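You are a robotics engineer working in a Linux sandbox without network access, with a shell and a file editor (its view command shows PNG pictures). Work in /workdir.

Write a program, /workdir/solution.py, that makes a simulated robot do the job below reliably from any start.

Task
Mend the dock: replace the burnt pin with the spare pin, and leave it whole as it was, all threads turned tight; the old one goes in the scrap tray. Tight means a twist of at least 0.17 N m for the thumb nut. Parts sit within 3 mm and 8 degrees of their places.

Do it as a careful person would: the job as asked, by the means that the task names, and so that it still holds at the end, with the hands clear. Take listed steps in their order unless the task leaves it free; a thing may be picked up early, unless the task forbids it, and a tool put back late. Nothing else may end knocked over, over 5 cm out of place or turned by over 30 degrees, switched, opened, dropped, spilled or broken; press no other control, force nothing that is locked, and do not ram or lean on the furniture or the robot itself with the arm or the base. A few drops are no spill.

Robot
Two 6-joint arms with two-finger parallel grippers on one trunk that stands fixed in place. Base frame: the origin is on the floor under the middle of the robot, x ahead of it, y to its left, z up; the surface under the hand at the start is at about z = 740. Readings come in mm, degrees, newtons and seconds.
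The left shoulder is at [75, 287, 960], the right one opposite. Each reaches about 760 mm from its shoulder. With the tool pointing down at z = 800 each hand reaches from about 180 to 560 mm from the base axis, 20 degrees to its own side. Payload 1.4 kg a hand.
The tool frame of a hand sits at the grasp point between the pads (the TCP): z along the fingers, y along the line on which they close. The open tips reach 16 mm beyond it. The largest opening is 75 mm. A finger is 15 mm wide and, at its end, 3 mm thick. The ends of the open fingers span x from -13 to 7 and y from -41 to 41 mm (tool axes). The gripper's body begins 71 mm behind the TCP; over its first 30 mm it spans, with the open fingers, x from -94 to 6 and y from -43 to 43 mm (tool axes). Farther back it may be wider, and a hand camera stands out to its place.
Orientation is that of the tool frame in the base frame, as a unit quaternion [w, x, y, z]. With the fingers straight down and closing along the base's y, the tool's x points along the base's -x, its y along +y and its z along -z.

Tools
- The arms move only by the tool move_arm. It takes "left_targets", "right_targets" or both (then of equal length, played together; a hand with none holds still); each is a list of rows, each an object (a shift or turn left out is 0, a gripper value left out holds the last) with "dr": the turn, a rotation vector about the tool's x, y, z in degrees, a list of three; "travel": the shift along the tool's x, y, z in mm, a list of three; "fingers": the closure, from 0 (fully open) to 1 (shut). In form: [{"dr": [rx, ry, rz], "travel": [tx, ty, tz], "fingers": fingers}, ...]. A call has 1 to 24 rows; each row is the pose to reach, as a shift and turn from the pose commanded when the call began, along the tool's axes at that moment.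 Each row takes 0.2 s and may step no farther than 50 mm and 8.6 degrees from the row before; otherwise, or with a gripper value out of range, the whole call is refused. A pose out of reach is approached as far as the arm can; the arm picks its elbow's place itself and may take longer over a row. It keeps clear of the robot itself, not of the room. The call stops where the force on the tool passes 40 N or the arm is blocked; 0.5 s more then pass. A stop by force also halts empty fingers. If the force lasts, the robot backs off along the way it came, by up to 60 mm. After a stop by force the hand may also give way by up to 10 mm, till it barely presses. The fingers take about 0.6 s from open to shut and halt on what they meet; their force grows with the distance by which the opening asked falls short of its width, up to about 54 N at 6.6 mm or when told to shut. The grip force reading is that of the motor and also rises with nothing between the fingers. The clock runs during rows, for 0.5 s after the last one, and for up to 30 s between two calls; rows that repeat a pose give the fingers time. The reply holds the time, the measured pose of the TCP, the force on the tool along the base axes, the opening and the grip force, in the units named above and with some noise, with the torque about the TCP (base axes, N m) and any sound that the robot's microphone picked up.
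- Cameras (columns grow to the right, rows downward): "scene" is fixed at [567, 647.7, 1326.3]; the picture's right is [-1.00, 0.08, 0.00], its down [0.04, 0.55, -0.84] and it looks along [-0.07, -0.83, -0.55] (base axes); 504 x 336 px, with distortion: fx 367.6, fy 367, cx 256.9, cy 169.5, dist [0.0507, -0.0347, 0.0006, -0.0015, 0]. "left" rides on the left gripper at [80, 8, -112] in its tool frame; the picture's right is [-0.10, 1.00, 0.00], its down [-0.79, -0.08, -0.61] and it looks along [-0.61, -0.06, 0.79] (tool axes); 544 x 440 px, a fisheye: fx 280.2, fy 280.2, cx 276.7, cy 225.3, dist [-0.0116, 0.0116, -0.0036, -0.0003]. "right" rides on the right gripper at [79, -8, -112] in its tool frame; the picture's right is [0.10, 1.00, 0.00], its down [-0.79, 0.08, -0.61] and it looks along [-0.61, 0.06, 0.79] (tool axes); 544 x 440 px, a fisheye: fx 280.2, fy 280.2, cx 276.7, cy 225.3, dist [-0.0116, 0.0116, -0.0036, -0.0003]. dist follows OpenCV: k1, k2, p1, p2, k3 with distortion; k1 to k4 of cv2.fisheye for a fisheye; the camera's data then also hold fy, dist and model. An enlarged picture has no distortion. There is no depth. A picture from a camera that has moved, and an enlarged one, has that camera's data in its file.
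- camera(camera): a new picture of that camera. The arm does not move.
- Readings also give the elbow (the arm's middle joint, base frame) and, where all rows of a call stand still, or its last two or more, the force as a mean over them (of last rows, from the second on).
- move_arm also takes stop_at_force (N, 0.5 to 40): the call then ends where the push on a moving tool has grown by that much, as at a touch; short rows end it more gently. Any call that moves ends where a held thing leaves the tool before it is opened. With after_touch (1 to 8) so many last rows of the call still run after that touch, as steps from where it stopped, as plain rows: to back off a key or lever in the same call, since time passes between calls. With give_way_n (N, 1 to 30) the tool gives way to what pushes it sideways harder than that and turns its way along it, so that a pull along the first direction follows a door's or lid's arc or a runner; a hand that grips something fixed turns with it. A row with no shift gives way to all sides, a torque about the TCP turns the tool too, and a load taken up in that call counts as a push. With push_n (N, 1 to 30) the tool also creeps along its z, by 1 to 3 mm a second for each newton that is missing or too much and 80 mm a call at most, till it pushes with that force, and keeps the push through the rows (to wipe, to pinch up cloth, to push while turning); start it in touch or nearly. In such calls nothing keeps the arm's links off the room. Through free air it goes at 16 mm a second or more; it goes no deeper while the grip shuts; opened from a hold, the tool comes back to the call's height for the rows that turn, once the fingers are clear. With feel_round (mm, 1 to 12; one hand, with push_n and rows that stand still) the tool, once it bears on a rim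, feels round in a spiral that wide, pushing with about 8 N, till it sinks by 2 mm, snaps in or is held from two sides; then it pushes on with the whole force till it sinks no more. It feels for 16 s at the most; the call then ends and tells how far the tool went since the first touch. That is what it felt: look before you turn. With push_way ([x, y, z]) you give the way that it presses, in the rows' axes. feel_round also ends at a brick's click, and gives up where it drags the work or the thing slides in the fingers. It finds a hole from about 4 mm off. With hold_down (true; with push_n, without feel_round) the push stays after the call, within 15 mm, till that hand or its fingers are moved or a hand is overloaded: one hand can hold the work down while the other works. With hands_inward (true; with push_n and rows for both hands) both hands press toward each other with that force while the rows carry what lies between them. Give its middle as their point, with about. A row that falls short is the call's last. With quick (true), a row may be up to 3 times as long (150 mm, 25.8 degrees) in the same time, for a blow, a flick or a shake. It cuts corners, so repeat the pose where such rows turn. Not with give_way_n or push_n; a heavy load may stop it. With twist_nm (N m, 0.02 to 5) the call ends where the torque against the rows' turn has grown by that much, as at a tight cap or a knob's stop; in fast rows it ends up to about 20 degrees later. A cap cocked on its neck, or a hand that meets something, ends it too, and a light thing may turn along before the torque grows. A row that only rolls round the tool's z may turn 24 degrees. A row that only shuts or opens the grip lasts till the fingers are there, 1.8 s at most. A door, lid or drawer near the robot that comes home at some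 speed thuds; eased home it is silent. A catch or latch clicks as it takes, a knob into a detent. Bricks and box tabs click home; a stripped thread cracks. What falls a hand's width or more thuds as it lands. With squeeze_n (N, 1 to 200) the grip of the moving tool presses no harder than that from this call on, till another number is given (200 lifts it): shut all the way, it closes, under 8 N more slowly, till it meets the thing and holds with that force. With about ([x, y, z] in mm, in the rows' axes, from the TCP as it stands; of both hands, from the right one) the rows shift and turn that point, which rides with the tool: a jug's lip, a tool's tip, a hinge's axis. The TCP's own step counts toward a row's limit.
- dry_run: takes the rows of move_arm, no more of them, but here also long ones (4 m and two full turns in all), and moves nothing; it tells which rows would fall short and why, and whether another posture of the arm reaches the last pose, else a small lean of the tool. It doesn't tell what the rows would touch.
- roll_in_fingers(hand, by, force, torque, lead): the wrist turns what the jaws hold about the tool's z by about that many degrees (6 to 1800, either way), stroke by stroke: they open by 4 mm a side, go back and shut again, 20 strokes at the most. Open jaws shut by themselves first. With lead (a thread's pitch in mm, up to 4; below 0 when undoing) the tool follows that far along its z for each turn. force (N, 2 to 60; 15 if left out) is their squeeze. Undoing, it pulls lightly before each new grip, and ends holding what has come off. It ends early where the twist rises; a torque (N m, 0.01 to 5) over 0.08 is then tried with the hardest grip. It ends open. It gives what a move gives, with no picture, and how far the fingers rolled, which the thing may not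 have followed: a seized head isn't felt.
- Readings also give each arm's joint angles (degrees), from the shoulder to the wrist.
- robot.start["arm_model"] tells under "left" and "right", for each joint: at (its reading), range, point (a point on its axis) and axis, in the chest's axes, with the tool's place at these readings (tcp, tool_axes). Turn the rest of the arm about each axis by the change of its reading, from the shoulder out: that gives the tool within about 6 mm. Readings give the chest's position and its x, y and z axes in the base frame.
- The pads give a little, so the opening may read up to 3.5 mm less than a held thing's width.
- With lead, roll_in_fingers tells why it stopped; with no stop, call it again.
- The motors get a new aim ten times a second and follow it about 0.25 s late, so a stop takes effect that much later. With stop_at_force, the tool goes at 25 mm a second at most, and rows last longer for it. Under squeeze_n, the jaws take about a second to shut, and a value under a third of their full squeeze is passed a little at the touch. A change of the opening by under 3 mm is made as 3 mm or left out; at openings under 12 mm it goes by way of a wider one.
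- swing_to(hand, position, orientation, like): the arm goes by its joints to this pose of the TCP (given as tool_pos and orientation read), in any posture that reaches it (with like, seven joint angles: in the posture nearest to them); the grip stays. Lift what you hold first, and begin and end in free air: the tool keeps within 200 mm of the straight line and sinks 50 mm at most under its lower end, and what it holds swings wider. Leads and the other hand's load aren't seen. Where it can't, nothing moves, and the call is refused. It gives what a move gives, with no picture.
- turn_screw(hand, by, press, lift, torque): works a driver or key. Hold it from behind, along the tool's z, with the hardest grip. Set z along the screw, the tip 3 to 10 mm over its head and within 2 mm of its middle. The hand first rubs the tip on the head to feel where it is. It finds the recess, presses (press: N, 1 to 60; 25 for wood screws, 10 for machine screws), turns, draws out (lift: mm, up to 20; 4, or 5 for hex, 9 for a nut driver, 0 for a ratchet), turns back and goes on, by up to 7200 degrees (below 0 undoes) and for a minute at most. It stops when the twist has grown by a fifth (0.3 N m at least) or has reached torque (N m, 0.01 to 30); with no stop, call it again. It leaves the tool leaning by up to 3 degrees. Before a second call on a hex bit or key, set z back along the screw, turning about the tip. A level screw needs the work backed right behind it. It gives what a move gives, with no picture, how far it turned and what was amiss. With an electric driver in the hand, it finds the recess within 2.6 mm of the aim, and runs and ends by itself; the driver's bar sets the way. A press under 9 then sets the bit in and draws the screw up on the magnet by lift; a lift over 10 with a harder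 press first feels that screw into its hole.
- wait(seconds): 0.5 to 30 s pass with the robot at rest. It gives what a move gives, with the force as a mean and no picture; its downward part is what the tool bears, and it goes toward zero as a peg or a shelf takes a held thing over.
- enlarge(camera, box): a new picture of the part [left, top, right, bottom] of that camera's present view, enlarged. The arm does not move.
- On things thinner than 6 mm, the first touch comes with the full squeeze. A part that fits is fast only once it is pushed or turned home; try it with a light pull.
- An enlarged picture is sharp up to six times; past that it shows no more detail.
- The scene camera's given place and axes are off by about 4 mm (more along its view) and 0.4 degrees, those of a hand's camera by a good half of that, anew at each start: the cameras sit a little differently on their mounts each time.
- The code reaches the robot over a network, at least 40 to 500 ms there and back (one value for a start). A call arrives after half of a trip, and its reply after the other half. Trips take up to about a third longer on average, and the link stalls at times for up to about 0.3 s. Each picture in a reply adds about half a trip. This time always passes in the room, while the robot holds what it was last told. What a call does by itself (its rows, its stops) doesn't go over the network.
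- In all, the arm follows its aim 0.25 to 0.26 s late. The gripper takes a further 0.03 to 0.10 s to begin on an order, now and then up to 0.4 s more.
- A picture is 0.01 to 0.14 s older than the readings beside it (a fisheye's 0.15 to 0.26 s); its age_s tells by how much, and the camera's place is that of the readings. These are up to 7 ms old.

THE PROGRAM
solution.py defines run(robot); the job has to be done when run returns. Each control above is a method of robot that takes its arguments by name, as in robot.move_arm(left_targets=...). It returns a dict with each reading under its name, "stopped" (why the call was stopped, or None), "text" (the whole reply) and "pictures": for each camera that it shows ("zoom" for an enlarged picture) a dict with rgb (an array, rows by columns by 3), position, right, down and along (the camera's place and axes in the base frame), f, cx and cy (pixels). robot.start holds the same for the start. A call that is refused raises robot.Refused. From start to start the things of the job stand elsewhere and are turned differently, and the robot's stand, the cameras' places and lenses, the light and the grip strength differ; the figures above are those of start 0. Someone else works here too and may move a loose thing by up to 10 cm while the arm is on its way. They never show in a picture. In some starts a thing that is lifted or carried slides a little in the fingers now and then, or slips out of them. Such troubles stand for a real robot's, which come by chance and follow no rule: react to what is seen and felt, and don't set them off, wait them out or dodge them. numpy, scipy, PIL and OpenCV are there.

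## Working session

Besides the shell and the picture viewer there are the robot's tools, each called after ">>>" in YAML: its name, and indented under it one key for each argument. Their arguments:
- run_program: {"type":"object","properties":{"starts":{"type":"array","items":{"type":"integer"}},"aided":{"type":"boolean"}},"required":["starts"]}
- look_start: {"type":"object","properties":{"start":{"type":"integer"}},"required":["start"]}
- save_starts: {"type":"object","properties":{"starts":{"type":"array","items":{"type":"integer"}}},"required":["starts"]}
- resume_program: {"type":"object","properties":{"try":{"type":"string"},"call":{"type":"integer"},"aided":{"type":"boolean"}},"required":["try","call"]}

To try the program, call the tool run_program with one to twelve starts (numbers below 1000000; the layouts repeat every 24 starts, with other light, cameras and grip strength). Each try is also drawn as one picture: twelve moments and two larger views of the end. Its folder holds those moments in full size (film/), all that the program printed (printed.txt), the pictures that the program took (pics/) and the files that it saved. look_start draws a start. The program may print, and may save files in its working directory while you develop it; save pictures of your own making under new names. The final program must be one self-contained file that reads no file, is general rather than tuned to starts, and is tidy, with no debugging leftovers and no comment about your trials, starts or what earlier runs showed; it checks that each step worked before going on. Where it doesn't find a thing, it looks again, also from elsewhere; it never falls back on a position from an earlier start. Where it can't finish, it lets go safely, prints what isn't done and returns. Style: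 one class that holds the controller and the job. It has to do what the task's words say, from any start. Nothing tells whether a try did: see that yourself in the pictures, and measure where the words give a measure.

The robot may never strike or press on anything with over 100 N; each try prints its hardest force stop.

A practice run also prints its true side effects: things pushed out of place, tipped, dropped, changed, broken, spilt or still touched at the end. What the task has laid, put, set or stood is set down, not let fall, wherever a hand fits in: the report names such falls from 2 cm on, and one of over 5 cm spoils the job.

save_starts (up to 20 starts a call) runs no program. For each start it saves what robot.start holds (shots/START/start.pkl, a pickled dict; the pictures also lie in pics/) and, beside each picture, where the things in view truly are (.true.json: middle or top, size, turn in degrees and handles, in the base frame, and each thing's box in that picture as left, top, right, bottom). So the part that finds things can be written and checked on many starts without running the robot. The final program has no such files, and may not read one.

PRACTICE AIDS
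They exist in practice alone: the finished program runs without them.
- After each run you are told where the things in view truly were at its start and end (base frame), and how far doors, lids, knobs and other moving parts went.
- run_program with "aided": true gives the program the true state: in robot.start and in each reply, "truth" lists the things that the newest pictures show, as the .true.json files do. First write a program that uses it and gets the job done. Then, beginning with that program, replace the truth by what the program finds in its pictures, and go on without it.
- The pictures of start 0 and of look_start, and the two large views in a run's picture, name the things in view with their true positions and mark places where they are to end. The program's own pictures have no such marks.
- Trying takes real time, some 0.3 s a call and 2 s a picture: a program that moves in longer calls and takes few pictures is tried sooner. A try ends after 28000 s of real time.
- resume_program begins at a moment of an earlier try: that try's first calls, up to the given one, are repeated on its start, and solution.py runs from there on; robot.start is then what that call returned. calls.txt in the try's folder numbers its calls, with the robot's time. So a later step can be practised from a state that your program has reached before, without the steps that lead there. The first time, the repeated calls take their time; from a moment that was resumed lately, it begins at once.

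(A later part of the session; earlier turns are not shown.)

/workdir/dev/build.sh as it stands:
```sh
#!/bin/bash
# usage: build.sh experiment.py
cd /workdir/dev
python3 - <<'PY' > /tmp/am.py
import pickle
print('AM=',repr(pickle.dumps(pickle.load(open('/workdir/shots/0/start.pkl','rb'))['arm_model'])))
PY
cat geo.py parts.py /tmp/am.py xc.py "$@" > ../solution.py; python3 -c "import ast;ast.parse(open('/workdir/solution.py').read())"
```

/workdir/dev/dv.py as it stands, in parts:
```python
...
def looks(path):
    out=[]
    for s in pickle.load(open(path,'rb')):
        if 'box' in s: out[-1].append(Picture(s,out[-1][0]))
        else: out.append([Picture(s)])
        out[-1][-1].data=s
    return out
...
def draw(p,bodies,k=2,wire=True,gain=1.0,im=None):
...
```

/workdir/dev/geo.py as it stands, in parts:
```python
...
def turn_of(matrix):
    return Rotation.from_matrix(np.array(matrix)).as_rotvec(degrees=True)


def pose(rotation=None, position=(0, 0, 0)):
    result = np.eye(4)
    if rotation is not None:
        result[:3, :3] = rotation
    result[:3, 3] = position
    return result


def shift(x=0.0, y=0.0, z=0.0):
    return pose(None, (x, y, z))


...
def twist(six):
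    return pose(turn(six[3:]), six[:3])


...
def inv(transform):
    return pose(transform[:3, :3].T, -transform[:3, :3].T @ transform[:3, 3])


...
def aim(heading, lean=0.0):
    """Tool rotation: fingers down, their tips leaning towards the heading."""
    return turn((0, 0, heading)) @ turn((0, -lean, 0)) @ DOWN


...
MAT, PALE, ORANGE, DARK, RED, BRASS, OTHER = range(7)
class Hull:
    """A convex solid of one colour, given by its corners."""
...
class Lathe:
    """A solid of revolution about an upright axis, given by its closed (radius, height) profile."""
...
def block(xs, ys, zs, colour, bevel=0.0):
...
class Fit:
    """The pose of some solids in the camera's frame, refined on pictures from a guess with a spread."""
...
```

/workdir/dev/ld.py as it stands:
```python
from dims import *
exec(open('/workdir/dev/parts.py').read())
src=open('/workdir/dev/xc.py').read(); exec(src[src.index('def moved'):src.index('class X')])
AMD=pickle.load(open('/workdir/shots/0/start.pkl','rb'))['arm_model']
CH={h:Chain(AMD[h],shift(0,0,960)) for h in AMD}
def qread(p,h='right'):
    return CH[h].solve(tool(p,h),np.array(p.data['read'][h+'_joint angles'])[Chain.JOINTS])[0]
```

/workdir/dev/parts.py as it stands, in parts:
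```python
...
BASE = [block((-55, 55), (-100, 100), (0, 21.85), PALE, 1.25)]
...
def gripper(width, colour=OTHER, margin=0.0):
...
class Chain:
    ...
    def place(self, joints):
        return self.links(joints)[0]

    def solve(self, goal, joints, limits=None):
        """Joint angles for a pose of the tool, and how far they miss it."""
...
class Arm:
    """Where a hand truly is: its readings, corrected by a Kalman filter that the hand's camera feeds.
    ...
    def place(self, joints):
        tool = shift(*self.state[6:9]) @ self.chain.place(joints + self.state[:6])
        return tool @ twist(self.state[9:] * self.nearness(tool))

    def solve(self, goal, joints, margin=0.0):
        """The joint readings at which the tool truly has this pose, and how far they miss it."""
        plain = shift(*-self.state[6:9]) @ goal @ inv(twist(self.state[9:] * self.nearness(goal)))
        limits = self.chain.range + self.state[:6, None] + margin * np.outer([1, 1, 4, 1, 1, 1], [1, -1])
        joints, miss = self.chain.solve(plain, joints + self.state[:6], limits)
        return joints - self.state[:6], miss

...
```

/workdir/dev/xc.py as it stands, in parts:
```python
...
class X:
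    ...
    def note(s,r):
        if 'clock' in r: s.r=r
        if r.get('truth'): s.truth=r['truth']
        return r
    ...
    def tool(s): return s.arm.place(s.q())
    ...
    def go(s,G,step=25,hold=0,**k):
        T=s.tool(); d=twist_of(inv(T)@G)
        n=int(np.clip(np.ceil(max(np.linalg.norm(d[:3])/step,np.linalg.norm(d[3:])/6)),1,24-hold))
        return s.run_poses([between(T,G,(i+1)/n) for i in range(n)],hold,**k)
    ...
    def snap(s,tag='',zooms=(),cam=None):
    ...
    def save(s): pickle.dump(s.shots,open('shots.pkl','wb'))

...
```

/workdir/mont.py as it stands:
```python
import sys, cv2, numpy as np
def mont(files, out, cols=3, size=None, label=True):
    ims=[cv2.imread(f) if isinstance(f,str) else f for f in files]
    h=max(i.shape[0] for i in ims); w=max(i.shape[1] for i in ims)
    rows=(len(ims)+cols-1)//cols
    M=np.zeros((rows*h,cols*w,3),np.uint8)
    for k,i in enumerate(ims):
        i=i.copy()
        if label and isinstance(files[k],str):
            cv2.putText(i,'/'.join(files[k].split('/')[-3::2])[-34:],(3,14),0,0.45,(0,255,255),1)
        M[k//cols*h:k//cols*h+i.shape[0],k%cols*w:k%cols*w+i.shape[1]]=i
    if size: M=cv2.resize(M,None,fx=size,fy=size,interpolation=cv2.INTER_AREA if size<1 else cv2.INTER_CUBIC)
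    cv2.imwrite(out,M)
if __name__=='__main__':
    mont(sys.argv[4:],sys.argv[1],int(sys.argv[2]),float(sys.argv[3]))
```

```bash
cd /workdir/dev; cat ../runs/011_start0/printed.txt | cut -c1-170; cat > t14.py <<'E'
from ld import *
import sys
L=looks(sys.argv[1])
M=twist([79.7,-6.7,-111.3,-30.4,-27.75,81.0])
S=list(BASE)+[Lathe([(0,38),(7,38),(7,53),(0,53)],DARK)]
a=Arm(CH['right']); a.state[:9]=[-0.1,-0.5,0,-3.4,0,4.2,-16.1,-2.9,-1.5]
for P in L:
    p=P[0]; T0=a.place(qread(p)); G=inv(T0@M)@p.data['D']; oth=[(gripper(75,margin=1),inv(M))]
    f=Fit([p],S,G,[5,5,5,1,1,1],oth); T=p.data['D']@inv(f.pose)@inv(M); C=a.place(CH['right'].solve(p.data['cmd'],qread(p))[0])
    print('%-12s'%p.data['tag'],'%.2f'%f.share,f.count,'seen-read',T[:3,3]-T0[:3,3],turn_of(T[:3,:3]@T0[:3,:3].T),'seen-cmd',T[:3,3]-C[:3,3])
E
python3 t14.py ../runs/011_start0/shots.pkl
```

```text
far            268.9 read-cmd [-1.2  0.2 -5.1] [0.05 0.81 0.92] dq [-0.06  0.7  -0.07  0.14 -0.57 -0.84] F [0.6, -0.5, -1.4]
   +0.5        269.9 read-cmd [-1.5  0.9 -5.2] [-0.03  0.68  0.79] dq [ 0.08  0.59  0.15 -0.07 -0.39 -0.62] F [0.1, -0.6, 0.1]
   +0.5        271.0 read-cmd [-1.5  0.9 -5.1] [0.05 0.81 0.92] dq [ 0.04  0.69 -0.04  0.12 -0.54 -0.75] F [-0.6, 0.0, -0.5]
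   +1.0        272.7 read-cmd [-1.4  1.  -5. ] [0.05 0.81 0.92] dq [ 0.05  0.71 -0.11  0.16 -0.54 -0.74] F [0.5, 0.4, 0.1]
   +2.0        275.3 read-cmd [-1.4  1.  -4.9] [0.05 0.81 0.92] dq [ 0.05  0.71 -0.13  0.18 -0.54 -0.74] F [0.1, 0.0, -0.4]
   +4.0        279.9 read-cmd [-1.3  1.1 -4.7] [0.05 0.81 0.92] dq [ 0.06  0.73 -0.21  0.24 -0.54 -0.74] F [0.2, -0.5, 0.3]
down40         282.1 read-cmd [-0.2  2.   2.6] [0.32 0.03 0.82] dq [ 0.11 -0.14 -0.38  0.46 -0.52 -0.58] F [1.7, 1.2, 1.0]
   +0.5        283.2 read-cmd [-0.7  1.5  1.5] [0.31 0.05 0.8 ] dq [ 0.07 -0.18 -0.04  0.19 -0.52 -0.6 ] F [0.1, 0.8, 1.1]
   +0.5        284.3 read-cmd [-0.7  1.5  1.5] [0.31 0.05 0.8 ] dq [ 0.07 -0.18 -0.04  0.19 -0.52 -0.6 ] F [-0.4, 0.0, -0.1]
   +1.0        285.9 read-cmd [-0.8  1.5  1.4] [0.31 0.05 0.8 ] dq [ 0.08 -0.2   0.01  0.16 -0.52 -0.59] F [-0.5, -0.4, 0.9]
   +2.0        288.5 read-cmd [-0.8  1.5  1.3] [0.31 0.05 0.8 ] dq [ 0.08 -0.19  0.02  0.14 -0.52 -0.59] F [-0.3, 0.1, 0.9]
(0, 0, -5)     289.7 read-cmd [-0.2  1.5  2. ] [0.31 0.05 0.8 ] dq [ 0.05 -0.12 -0.27  0.35 -0.53 -0.62] F [0.5, 0.6, 0.8]
   +1.0        291.3 read-cmd [-0.3  1.5  2.1] [0.31 0.05 0.8 ] dq [ 0.06 -0.15 -0.25  0.36 -0.53 -0.61] F [-0.2, 0.7, -0.2]
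(0, 0, -5)     292.5 read-cmd [-0.4  1.8  2.2] [0.16 0.25 0.79] dq [ 0.13  0.05 -0.63  0.78 -0.43 -0.56] F [-0.1, -0.2, -0.2]
   +1.0        294.1 read-cmd [-0.5  1.8  2.2] [0.16 0.25 0.79] dq [ 0.13  0.03 -0.6   0.77 -0.42 -0.56] F [-0.2, 0.6, 0.1]
(1, 0, 0)      295.3 read-cmd [-1.9  1.6  0. ] [0.12 0.48 0.8 ] dq [ 0.15  0.08 -0.2   0.54 -0.45 -0.54] F [-1.0, -0.3, -0.8]
   +1.0        296.9 read-cmd [-1.9  1.6  0. ] [0.16 0.37 0.68] dq [ 0.15 -0.02 -0.01  0.33 -0.41 -0.43] F [-0.8, 0.5, 0.3]
(1, 0, 0)      298.1 read-cmd [-2.1  1.5  0.3] [0.18 0.26 0.68] dq [ 0.15 -0.19  0.22  0.16 -0.4  -0.43] F [-0.6, -1.4, -0.3]
   +1.0        299.7 read-cmd [-2.1  1.5  0.4] [0.18 0.26 0.68] dq [ 0.15 -0.2   0.21  0.18 -0.4  -0.43] F [-0.2, -0.3, -0.7]
(1, 0, 0)      301.0 read-cmd [-2.2  1.8 -0.1] [0.18 0.26 0.68] dq [ 0.19 -0.16  0.28  0.08 -0.39 -0.39] F [1.5, 0.5, -0.8]
   +1.0        302.6 read-cmd [-2.1  1.8 -0.1] [0.18 0.26 0.68] dq [ 0.19 -0.14  0.24  0.1  -0.39 -0.39] F [-1.3, -0.6, -0.5]
(-1, 0, 0)     303.8 read-cmd [-1.1  1.8 -0.1] [0.18 0.26 0.68] dq [ 0.15  0.07 -0.12  0.25 -0.4  -0.43] F [-0.8, 0.1, 0.6]
   +1.0        305.4 read-cmd [-1.   1.8 -0.1] [0.18 0.26 0.68] dq [ 0.15  0.09 -0.16  0.26 -0.4  -0.43] F [0.4, -0.9, 0.3]
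(-1, 0, 0)     306.6 read-cmd [-0.2  2.2 -0.1] [0.16 0.25 0.79] dq [ 0.17  0.29 -0.49  0.4  -0.41 -0.52] F [0.7, 0.1, 0.6]
   +1.0        308.2 read-cmd [-0.2  2.2 -0.1] [0.16 0.25 0.79] dq [ 0.17  0.29 -0.49  0.4  -0.41 -0.52] F [-0.3, -0.2, 0.8]
(-1, 0, 0)     309.4 read-cmd [-0.3  1.5 -1.1] [0.14 0.36 0.8 ] dq [ 0.08  0.39 -0.45  0.37 -0.45 -0.6 ] F [1.3, -0.3, -0.5]
   +1.0        311.0 read-cmd [-0.4  1.7 -1.5] [0.14 0.36 0.8 ] dq [ 0.11  0.42 -0.39  0.29 -0.44 -0.58] F [0.6, 1.0, 0.1]
(-1, 0, 0)     312.2 read-cmd [-0.7  1.9 -2.5] [0.1  0.59 0.8 ] dq [ 0.14  0.64 -0.56  0.46 -0.47 -0.55] F [0.3, -0.1, 1.2]
   +1.0        313.8 read-cmd [-0.7  1.9 -2.5] [0.1  0.59 0.8 ] dq [ 0.14  0.64 -0.56  0.46 -0.47 -0.55] F [0.2, 0.3, -0.3]
(0, 1, 0)      315.1 read-cmd [-0.9  1.4 -2.5] [0.1  0.59 0.8 ] dq [ 0.08  0.57 -0.44  0.4  -0.49 -0.6 ] F [1.4, -0.3, 0.2]
   +1.0        316.7 read-cmd [-1.   1.4 -2.5] [0.22 0.61 0.82] dq [ 0.04  0.53 -0.38  0.36 -0.61 -0.62] F [1.1, -0.1, -0.6]
(0, 1, 0)      317.8 read-cmd [-1.1  1.  -2.5] [0.22 0.61 0.82] dq [-0.    0.49 -0.29  0.33 -0.62 -0.66] F [0.5, 0.2, -0.3]
   +1.0        319.4 read-cmd [-1.1  1.  -2.6] [0.22 0.61 0.82] dq [-0.    0.49 -0.28  0.31 -0.62 -0.66] F [0.3, 0.0, 1.1]
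(0, 1, 0)      320.6 read-cmd [-1.8  0.7 -2.5] [0.22 0.61 0.82] dq [-0.01  0.32 -0.01  0.21 -0.63 -0.67] F [0.4, 0.2, -0.5]
   +1.0        322.3 read-cmd [-1.8  0.7 -2.5] [0.22 0.61 0.82] dq [-0.01  0.32 -0.01  0.21 -0.63 -0.67] F [0.6, 1.0, 1.3]
(0, -1, 0)     323.5 read-cmd [-1.7  1.6 -2.5] [0.22 0.61 0.82] dq [ 0.09  0.4  -0.15  0.27 -0.6  -0.57] F [-0.4, 0.4, 0.3]
   +1.0        325.1 read-cmd [-1.7  1.6 -2.5] [0.22 0.61 0.82] dq [ 0.09  0.4  -0.15  0.27 -0.6  -0.57] F [0.0, -0.3, -0.7]
(0, -1, 0)     326.3 read-cmd [-1.2  2.1 -2.6] [0.23 0.61 0.71] dq [ 0.13  0.54 -0.37  0.34 -0.57 -0.43] F [0.2, -0.7, 1.1]
   +1.0        327.9 read-cmd [-1.2  2.  -2.6] [0.23 0.61 0.71] dq [ 0.12  0.54 -0.36  0.34 -0.57 -0.44] F [1.1, 0.5, 0.2]
(0, -1, 0)     329.1 read-cmd [-0.8  1.8 -2.6] [0.14 0.61 0.56] dq [ 0.12  0.63 -0.52  0.44 -0.44 -0.32] F [1.0, 0.3, 0.1]
   +1.0        330.7 read-cmd [-1.1  2.6 -2.7] [0.12 0.59 0.69] dq [ 0.23  0.62 -0.47  0.39 -0.42 -0.35] F [1.1, -0.9, -0.1]
(0, 0, 2)      331.9 read-cmd [-2.   3.3 -4.9] [0.2  0.72 0.82] dq [ 0.31  0.73 -0.15  0.05 -0.54 -0.37] F [-1.5, -1.1, -0.3]
   +1.0        333.5 read-cmd [-1.7  2.2 -4.5] [0.12 0.72 0.56] dq [ 0.2   0.71 -0.22  0.16 -0.43 -0.25] F [0.6, 0.1, -0.2]
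(0, 0, 2)      334.7 read-cmd [-1.7  1.5 -5.9] [0.1  0.83 0.57] dq [ 0.11  0.87 -0.16  0.06 -0.47 -0.33] F [-0.2, -0.3, -0.1]
   +1.0        336.3 read-cmd [-1.9  1.9 -6.1] [0.1  0.83 0.57] dq [ 0.16  0.87 -0.11  0.01 -0.45 -0.28] F [0.2, 0.2, -1.2]
(0, 0, 2)      337.5 read-cmd [-1.9  1.6 -6.3] [0.1  0.83 0.57] dq [ 0.13  0.86 -0.04 -0.04 -0.46 -0.32] F [0.1, -0.1, -0.7]
   +1.0        339.1 read-cmd [-1.8  1.7 -6.3] [0.1  0.83 0.57] dq [ 0.13  0.88 -0.09 -0.03 -0.46 -0.31] F [-0.4, 0.0, 0.2]
(0, 0, 2)      340.4 read-cmd [-2.3  1.6 -6.7] [0.1  0.83 0.57] dq [ 0.14  0.79  0.16 -0.18 -0.46 -0.3 ] F [-0.5, -0.3, -0.2]
   +1.0        342.0 read-cmd [-2.4  1.9 -6.7] [0.1  0.83 0.57] dq [ 0.18  0.79  0.16 -0.18 -0.45 -0.26] F [0.4, -0.2, -0.9]
(0, 0, -2)     343.2 read-cmd [-2.5  2.3 -4.6] [0.08 0.83 0.68] dq [ 0.24  0.65 -0.11  0.22 -0.45 -0.32] F [0.0, 0.7, 0.4]
   +1.0        344.8 read-cmd [-2.5  2.3 -4.6] [0.08 0.83 0.68] dq [ 0.24  0.65 -0.11  0.22 -0.45 -0.32] F [-0.1, 0.4, 0.0]
(0, 0, -2)     346.0 read-cmd [-2.   3.2 -2.9] [0.08 0.7  0.81] dq [ 0.34  0.58 -0.38  0.44 -0.42 -0.36] F [0.9, 0.7, 0.2]
   +1.0        347.6 read-cmd [-1.6  2.3 -2.7] [0.1  0.7  0.69] dq [ 0.21  0.59 -0.44  0.49 -0.45 -0.37] F [1.3, 0.8, -0.1]
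(0, 0, -2)     348.8 read-cmd [-1.2  2.1 -1. ] [0.27 0.5  0.59] dq [ 0.13  0.32 -0.35  0.43 -0.53 -0.31] F [0.4, 0.0, 0.2]
   +1.0        350.4 read-cmd [-1.3  2.1 -1. ] [0.27 0.5  0.59] dq [ 0.14  0.3  -0.32  0.42 -0.53 -0.31] F [0.3, -0.1, 0.1]
(0, 0, -2)     351.8 read-cmd [-0.6  2.5  0.3] [0.29 0.28 0.7 ] dq [ 0.17  0.18 -0.4   0.4  -0.51 -0.39] F [0.6, 0.1, -0.1]
   +1.0        353.4 read-cmd [-0.6  2.5  0.3] [0.2  0.26 0.57] dq [ 0.21  0.19 -0.42  0.42 -0.36 -0.26] F [-0.8, 0.3, 0.7]
down40       0.85 149 seen-read [-0.6  -0.23  0.21] [-0.01  0.24  0.02] seen-cmd [-1.45  1.27  1.53]
(0, 0, -5)   0.84 152 seen-read [-0.62 -0.01 -0.02] [-0.    0.15  0.04] seen-cmd [-0.98  1.49  2.1 ]
(0, 0, -5)   0.86 160 seen-read [-0.66 -0.32  0.01] [0.1  0.04 0.06] seen-cmd [-1.23  1.5   2.17]
(1, 0, 0)    0.86 161 seen-read [-0.69 -0.15 -0.03] [-0.04  0.24  0.09] seen-cmd [-2.62  1.49 -0.11]
(1, 0, 0)    0.83 153 seen-read [-0.87  0.13  0.16] [0.01 0.19 0.15] seen-cmd [-3.01  1.66  0.51]
(1, 0, 0)    0.85 155 seen-read [-0.92  0.17  0.15] [-0.01  0.17  0.12] seen-cmd [-3.06  2.01  0.  ]
(-1, 0, 0)   0.86 157 seen-read [-0.96  0.17  0.15] [0.01 0.16 0.13] seen-cmd [-2.  2.  0.]
(-1, 0, 0)   0.86 156 seen-read [-0.71 -0.16  0.13] [0.01 0.16 0.01] seen-cmd [-0.95  2.07 -0.01]
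(-1, 0, 0)   0.87 155 seen-read [-0.67 -0.04  0.02] [0.01 0.18 0.01] seen-cmd [-1.09  1.68 -1.54]
(-1, 0, 0)   0.89 159 seen-read [-0.67 -0.61 -0.06] [0.   0.1  0.01] seen-cmd [-1.38  1.32 -2.68]
(0, 1, 0)    0.90 164 seen-read [-0.55 -0.56 -0.06] [-0.11  0.13 -0.04] seen-cmd [-1.55  0.85 -2.67]
(0, 1, 0)    0.86 160 seen-read [-0.74 -0.6   0.03] [-0.07  0.12 -0.02] seen-cmd [-1.84  0.4  -2.69]
(0, 1, 0)    0.86 160 seen-read [-0.27 -0.7  -0.09] [-0.06  0.16  0.01] seen-cmd [-2.08 -0.   -2.71]
(0, -1, 0)   0.86 162 seen-read [-0.37 -0.54 -0.07] [-0.06  0.16  0.01] seen-cmd [-2.08  1.09 -2.69]
(0, -1, 0)   0.85 160 seen-read [-0.92  0.1   0.02] [-0.08  0.15  0.12] seen-cmd [-2.13  2.13 -2.69]
(0, -1, 0)   0.84 158 seen-read [-1.07  0.42  0.11] [0.04 0.17 0.14] seen-cmd [-2.17  3.08 -2.71]
(0, 0, 2)    0.85 161 seen-read [-0.96  0.65 -0.27] [-0.    0.13  0.26] seen-cmd [-2.64  2.91 -4.92]
(0, 0, 2)    0.86 163 seen-read [-1.01  0.85 -0.28] [0.   0.04 0.23] seen-cmd [-2.87  2.8  -6.57]
(0, 0, 2)    0.86 165 seen-read [-1.28  0.89 -0.04] [0.03 0.07 0.27] seen-cmd [-3.04  2.64 -6.53]
(0, 0, 2)    0.84 157 seen-read [-1.12  0.58  0.06] [-0.04  0.1   0.24] seen-cmd [-3.48  2.55 -6.82]
(0, 0, -2)   0.84 158 seen-read [-0.93  0.19  0.05] [-0.01  0.1   0.13] seen-cmd [-3.41  2.56 -4.74]
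(0, 0, -2)   0.85 159 seen-read [-1.16  0.39  0.25] [0.02 0.11 0.12] seen-cmd [-2.77  2.75 -2.6 ]
(0, 0, -2)   0.83 155 seen-read [-0.95  0.8   0.01] [-0.14  0.13  0.17] seen-cmd [-2.27  2.94 -1.07]
(0, 0, -2)   0.85 159 seen-read [-0.95  0.54  0.15] [-0.    0.19  0.21] seen-cmd [-1.58  3.09  0.41]
```

```bash
cd /workdir/dev
cat > e9.py <<'E'
def run(robot):
    x=X(robot,shift(500,-150,740))
    try: job(x,robot)
    finally: x.save()
def job(x,robot):
    x.arm.state[:9]=[-0.1,-0.5,0,-3.4,0,4.2,-16.1,-2.9,-1.5]; x.arm.spread[:9,:9]*=.2; x.on=[]
    x.note(robot.wait(seconds=.5))
    l=X(robot,x.D,'left'); l.r=x.r; l.mount=twist([79.2,8.1,-111.1,-28.46,-31.4,91.73]); l.shots=x.shots; l.on=[]
    l.go(pose(aim(-10,20),(400,250,960)),step=15); l.note(robot.wait(seconds=1.5))
    l.snap('self',[((380,250,1040),170)],cam='scene')
    l.go(pose(aim(-20,25),(500,160,860)),step=15); l.note(robot.wait(seconds=1.5)); l.snap('tray',[((560,150,755),95)])
    l.go(pose(aim(-70,25),(510,210,860)),step=15); l.note(robot.wait(seconds=1.5)); l.snap('tray2',[((560,150,755),95)])
    l.snap('self2',[((490,230,940),170)],cam='scene')
    l.go(pose(aim(30,10),(300,400,990)),step=25); x.r=l.r
    x.go(pose(aim(10,5),(335,-251,830)),step=12); x.note(robot.wait(seconds=1.5)); x.snap('bridge',[((301,-251,745),105),((301,-262,745),30),((301,-323,745),25)])
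    x.go(pose(aim(20,5),(390,-73,830)),step=12); x.note(robot.wait(seconds=1.5)); x.snap('ring',[((369,-73,745),100),((369,-1,745),20),((401,-131,755),25)])
    x.go(pose(aim(0,25),(390,-263,820)),step=12); x.note(robot.wait(seconds=1.5)); x.snap('spare',[((400,-263,762),32),((540,-350,750),55)])
E
./build.sh e9.py
```

```text
(no output)
```

>>> resume_program:
  try: "009_start0"
  call: 154

```text
start 0: the program ran to its end; ended at 306 s after 33 calls; force stops 0; side effects: none; picture: runs/012_start0/film.png
truly, at the start (base frame, mm): spare pin middle [400.0, -263.0, 762.0], turned 66.0 degrees; insulating bridge middle [500.0, -150.0, 799.0], turned -90.0 degrees; dock ring middle [500.0, -150.0, 814.0], turned -90.0 degrees; thumb nut middle [500.0, -78.0, 823.0], turned -90.0 degrees; thumb nut middle [500.0, -222.0, 823.0], turned -90.0 degrees; dock scrap top [560.0, 150.0, 744.0], turned -90.0 degrees; spares board middle [540.0, -350.0, 750.0], turned -90.0 degrees; scrap tray middle [560.0, 150.0, 757.0], turned -90.0 degrees
truly, at the end (base frame, mm): blue pin middle [500.0, -173.0, 784.0], turned -90.0 degrees; spare pin middle [400.0, -263.0, 762.0], turned 66.0 degrees; insulating bridge middle [301.0, -251.0, 745.0], turned -90.0 degrees; dock ring middle [369.0, -73.0, 750.0], turned -91.0 degrees; thumb nut middle [401.0, -131.0, 752.0], turned -11.0 degrees; thumb nut middle [399.0, -198.0, 752.0], turned 150.0 degrees; burnt pin middle [500.0, -150.0, 784.0], turned -90.0 degrees; dock scrap top [560.0, 150.0, 744.0], turned -90.0 degrees; spares board middle [540.0, -350.0, 750.0], turned -90.0 degrees; scrap tray middle [560.0, 150.0, 757.0], turned -90.0 degrees
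```

```bash
cd /workdir/runs/012_start0/pics; ls *.png | tail -22; python3 ../../../mont.py /tmp/a.png 4 0.8 $(ls *_zoom.png | tail -12)
```

```text
190_zoom.png
194_scene.png
195_zoom.png
198_left.png
199_zoom.png
202_left.png
203_zoom.png
204_scene.png
205_zoom.png
209_right.png
210_zoom.png
211_zoom.png
212_zoom.png
216_right.png
217_zoom.png
218_zoom.png
219_zoom.png
222_right.png
223_zoom.png
224_zoom.png
```

View /tmp/a.png

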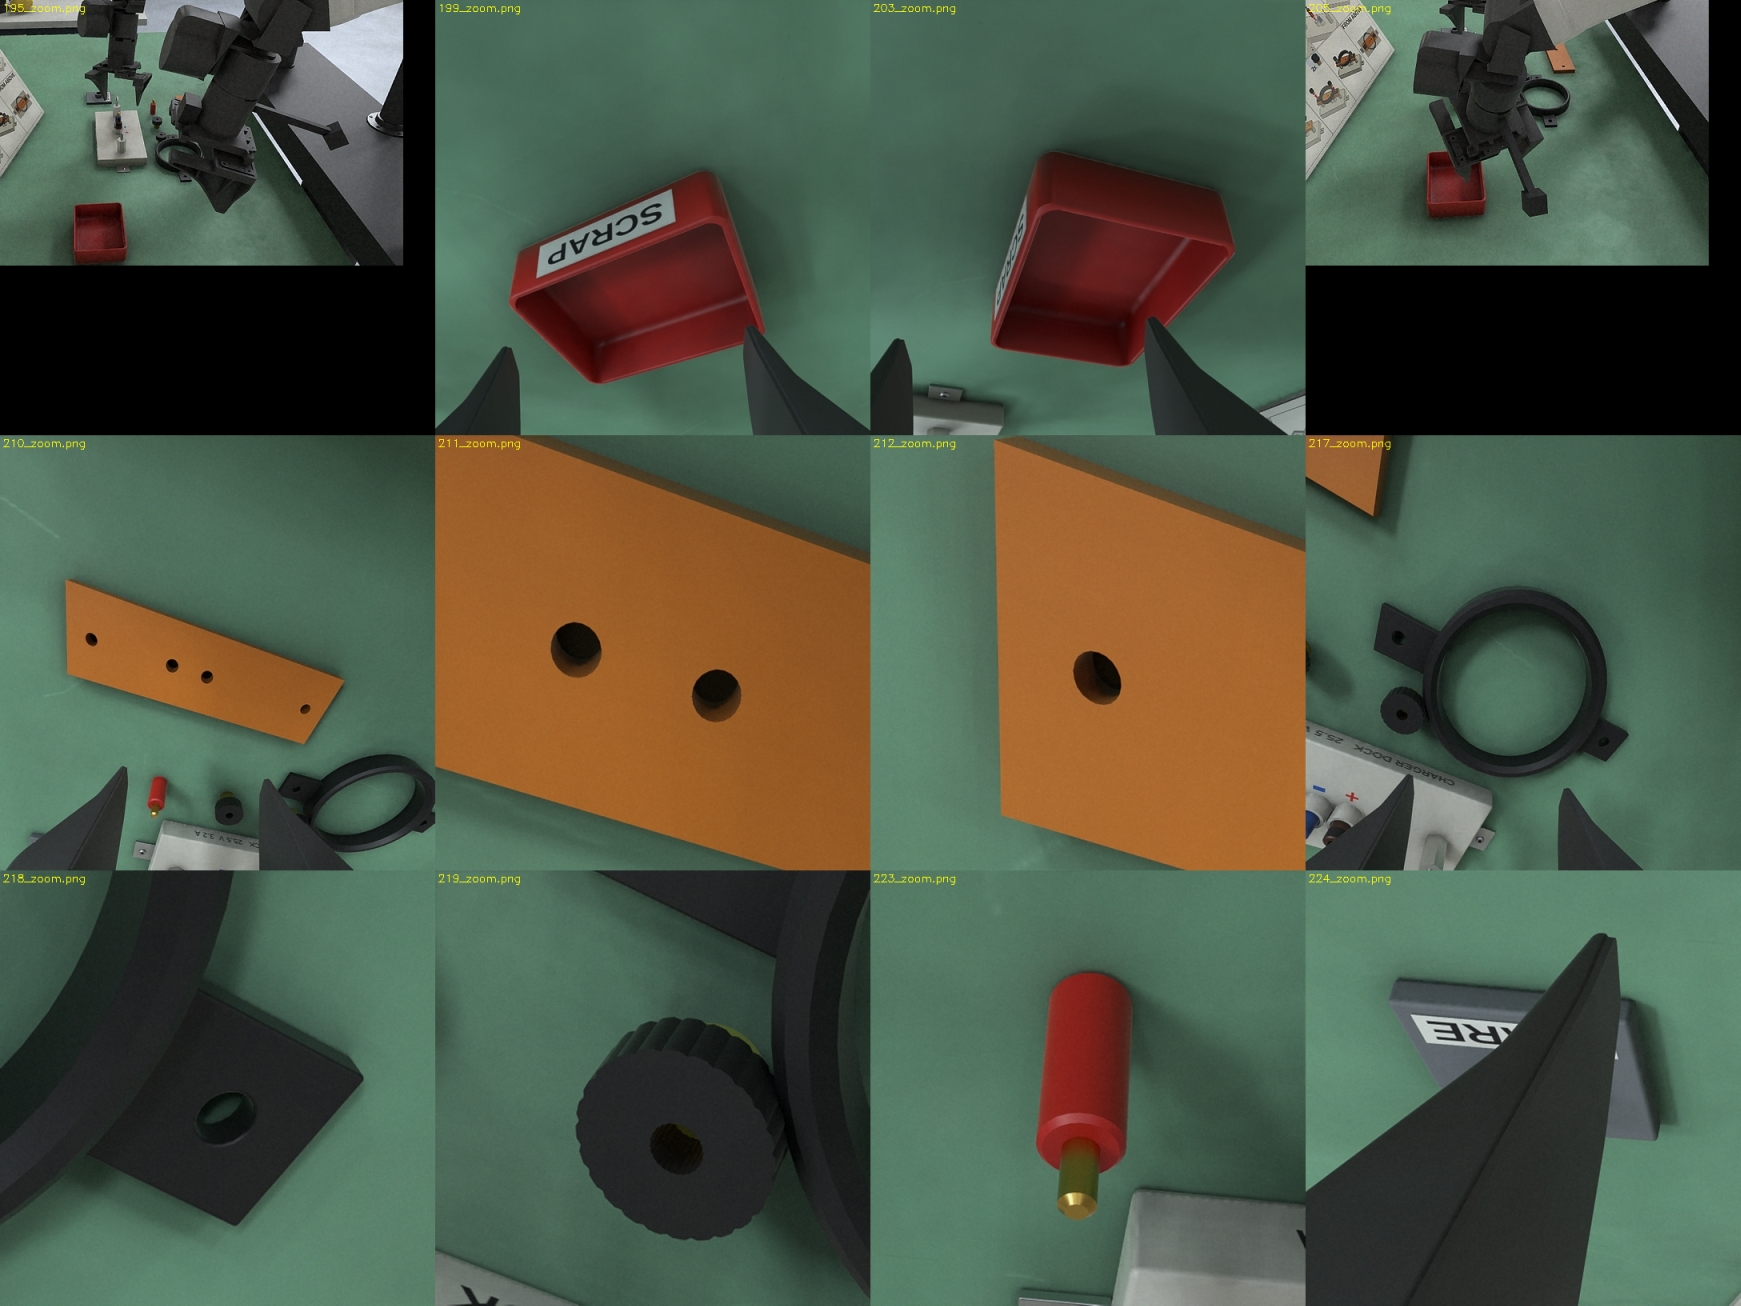

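```bash
cd /workdir/dev; cat > t15.py <<'E'
from ld import *
L=looks('../runs/012_start0/shots.pkl')
G=gripper(75,DARK)[1:]+[block((-94,9),(-55,55),(-100,-60),DARK),block((68,108),(-10,28),(-142,-102),DARK),Hull([(x,y,z+d) for x,z in((-15,-150),(90,-128)) for y in(0,14) for d in(-7,7)],DARK),Lathe([(0,-230),(36,-230),(36,-100),(0,-100)],DARK,(-44,0))]
ims=[]
for P in L:
    if P[0].data['cam']=='scene':
        p=P[0]; T=tool(p,'left'); ims.append(draw(P[1],[(G,inv(p.given)@T)],k=2,gain=.55)[:700])
mont(ims,'/tmp/a.png',2)
E
python3 t15.py
```

```text
(no output)
```

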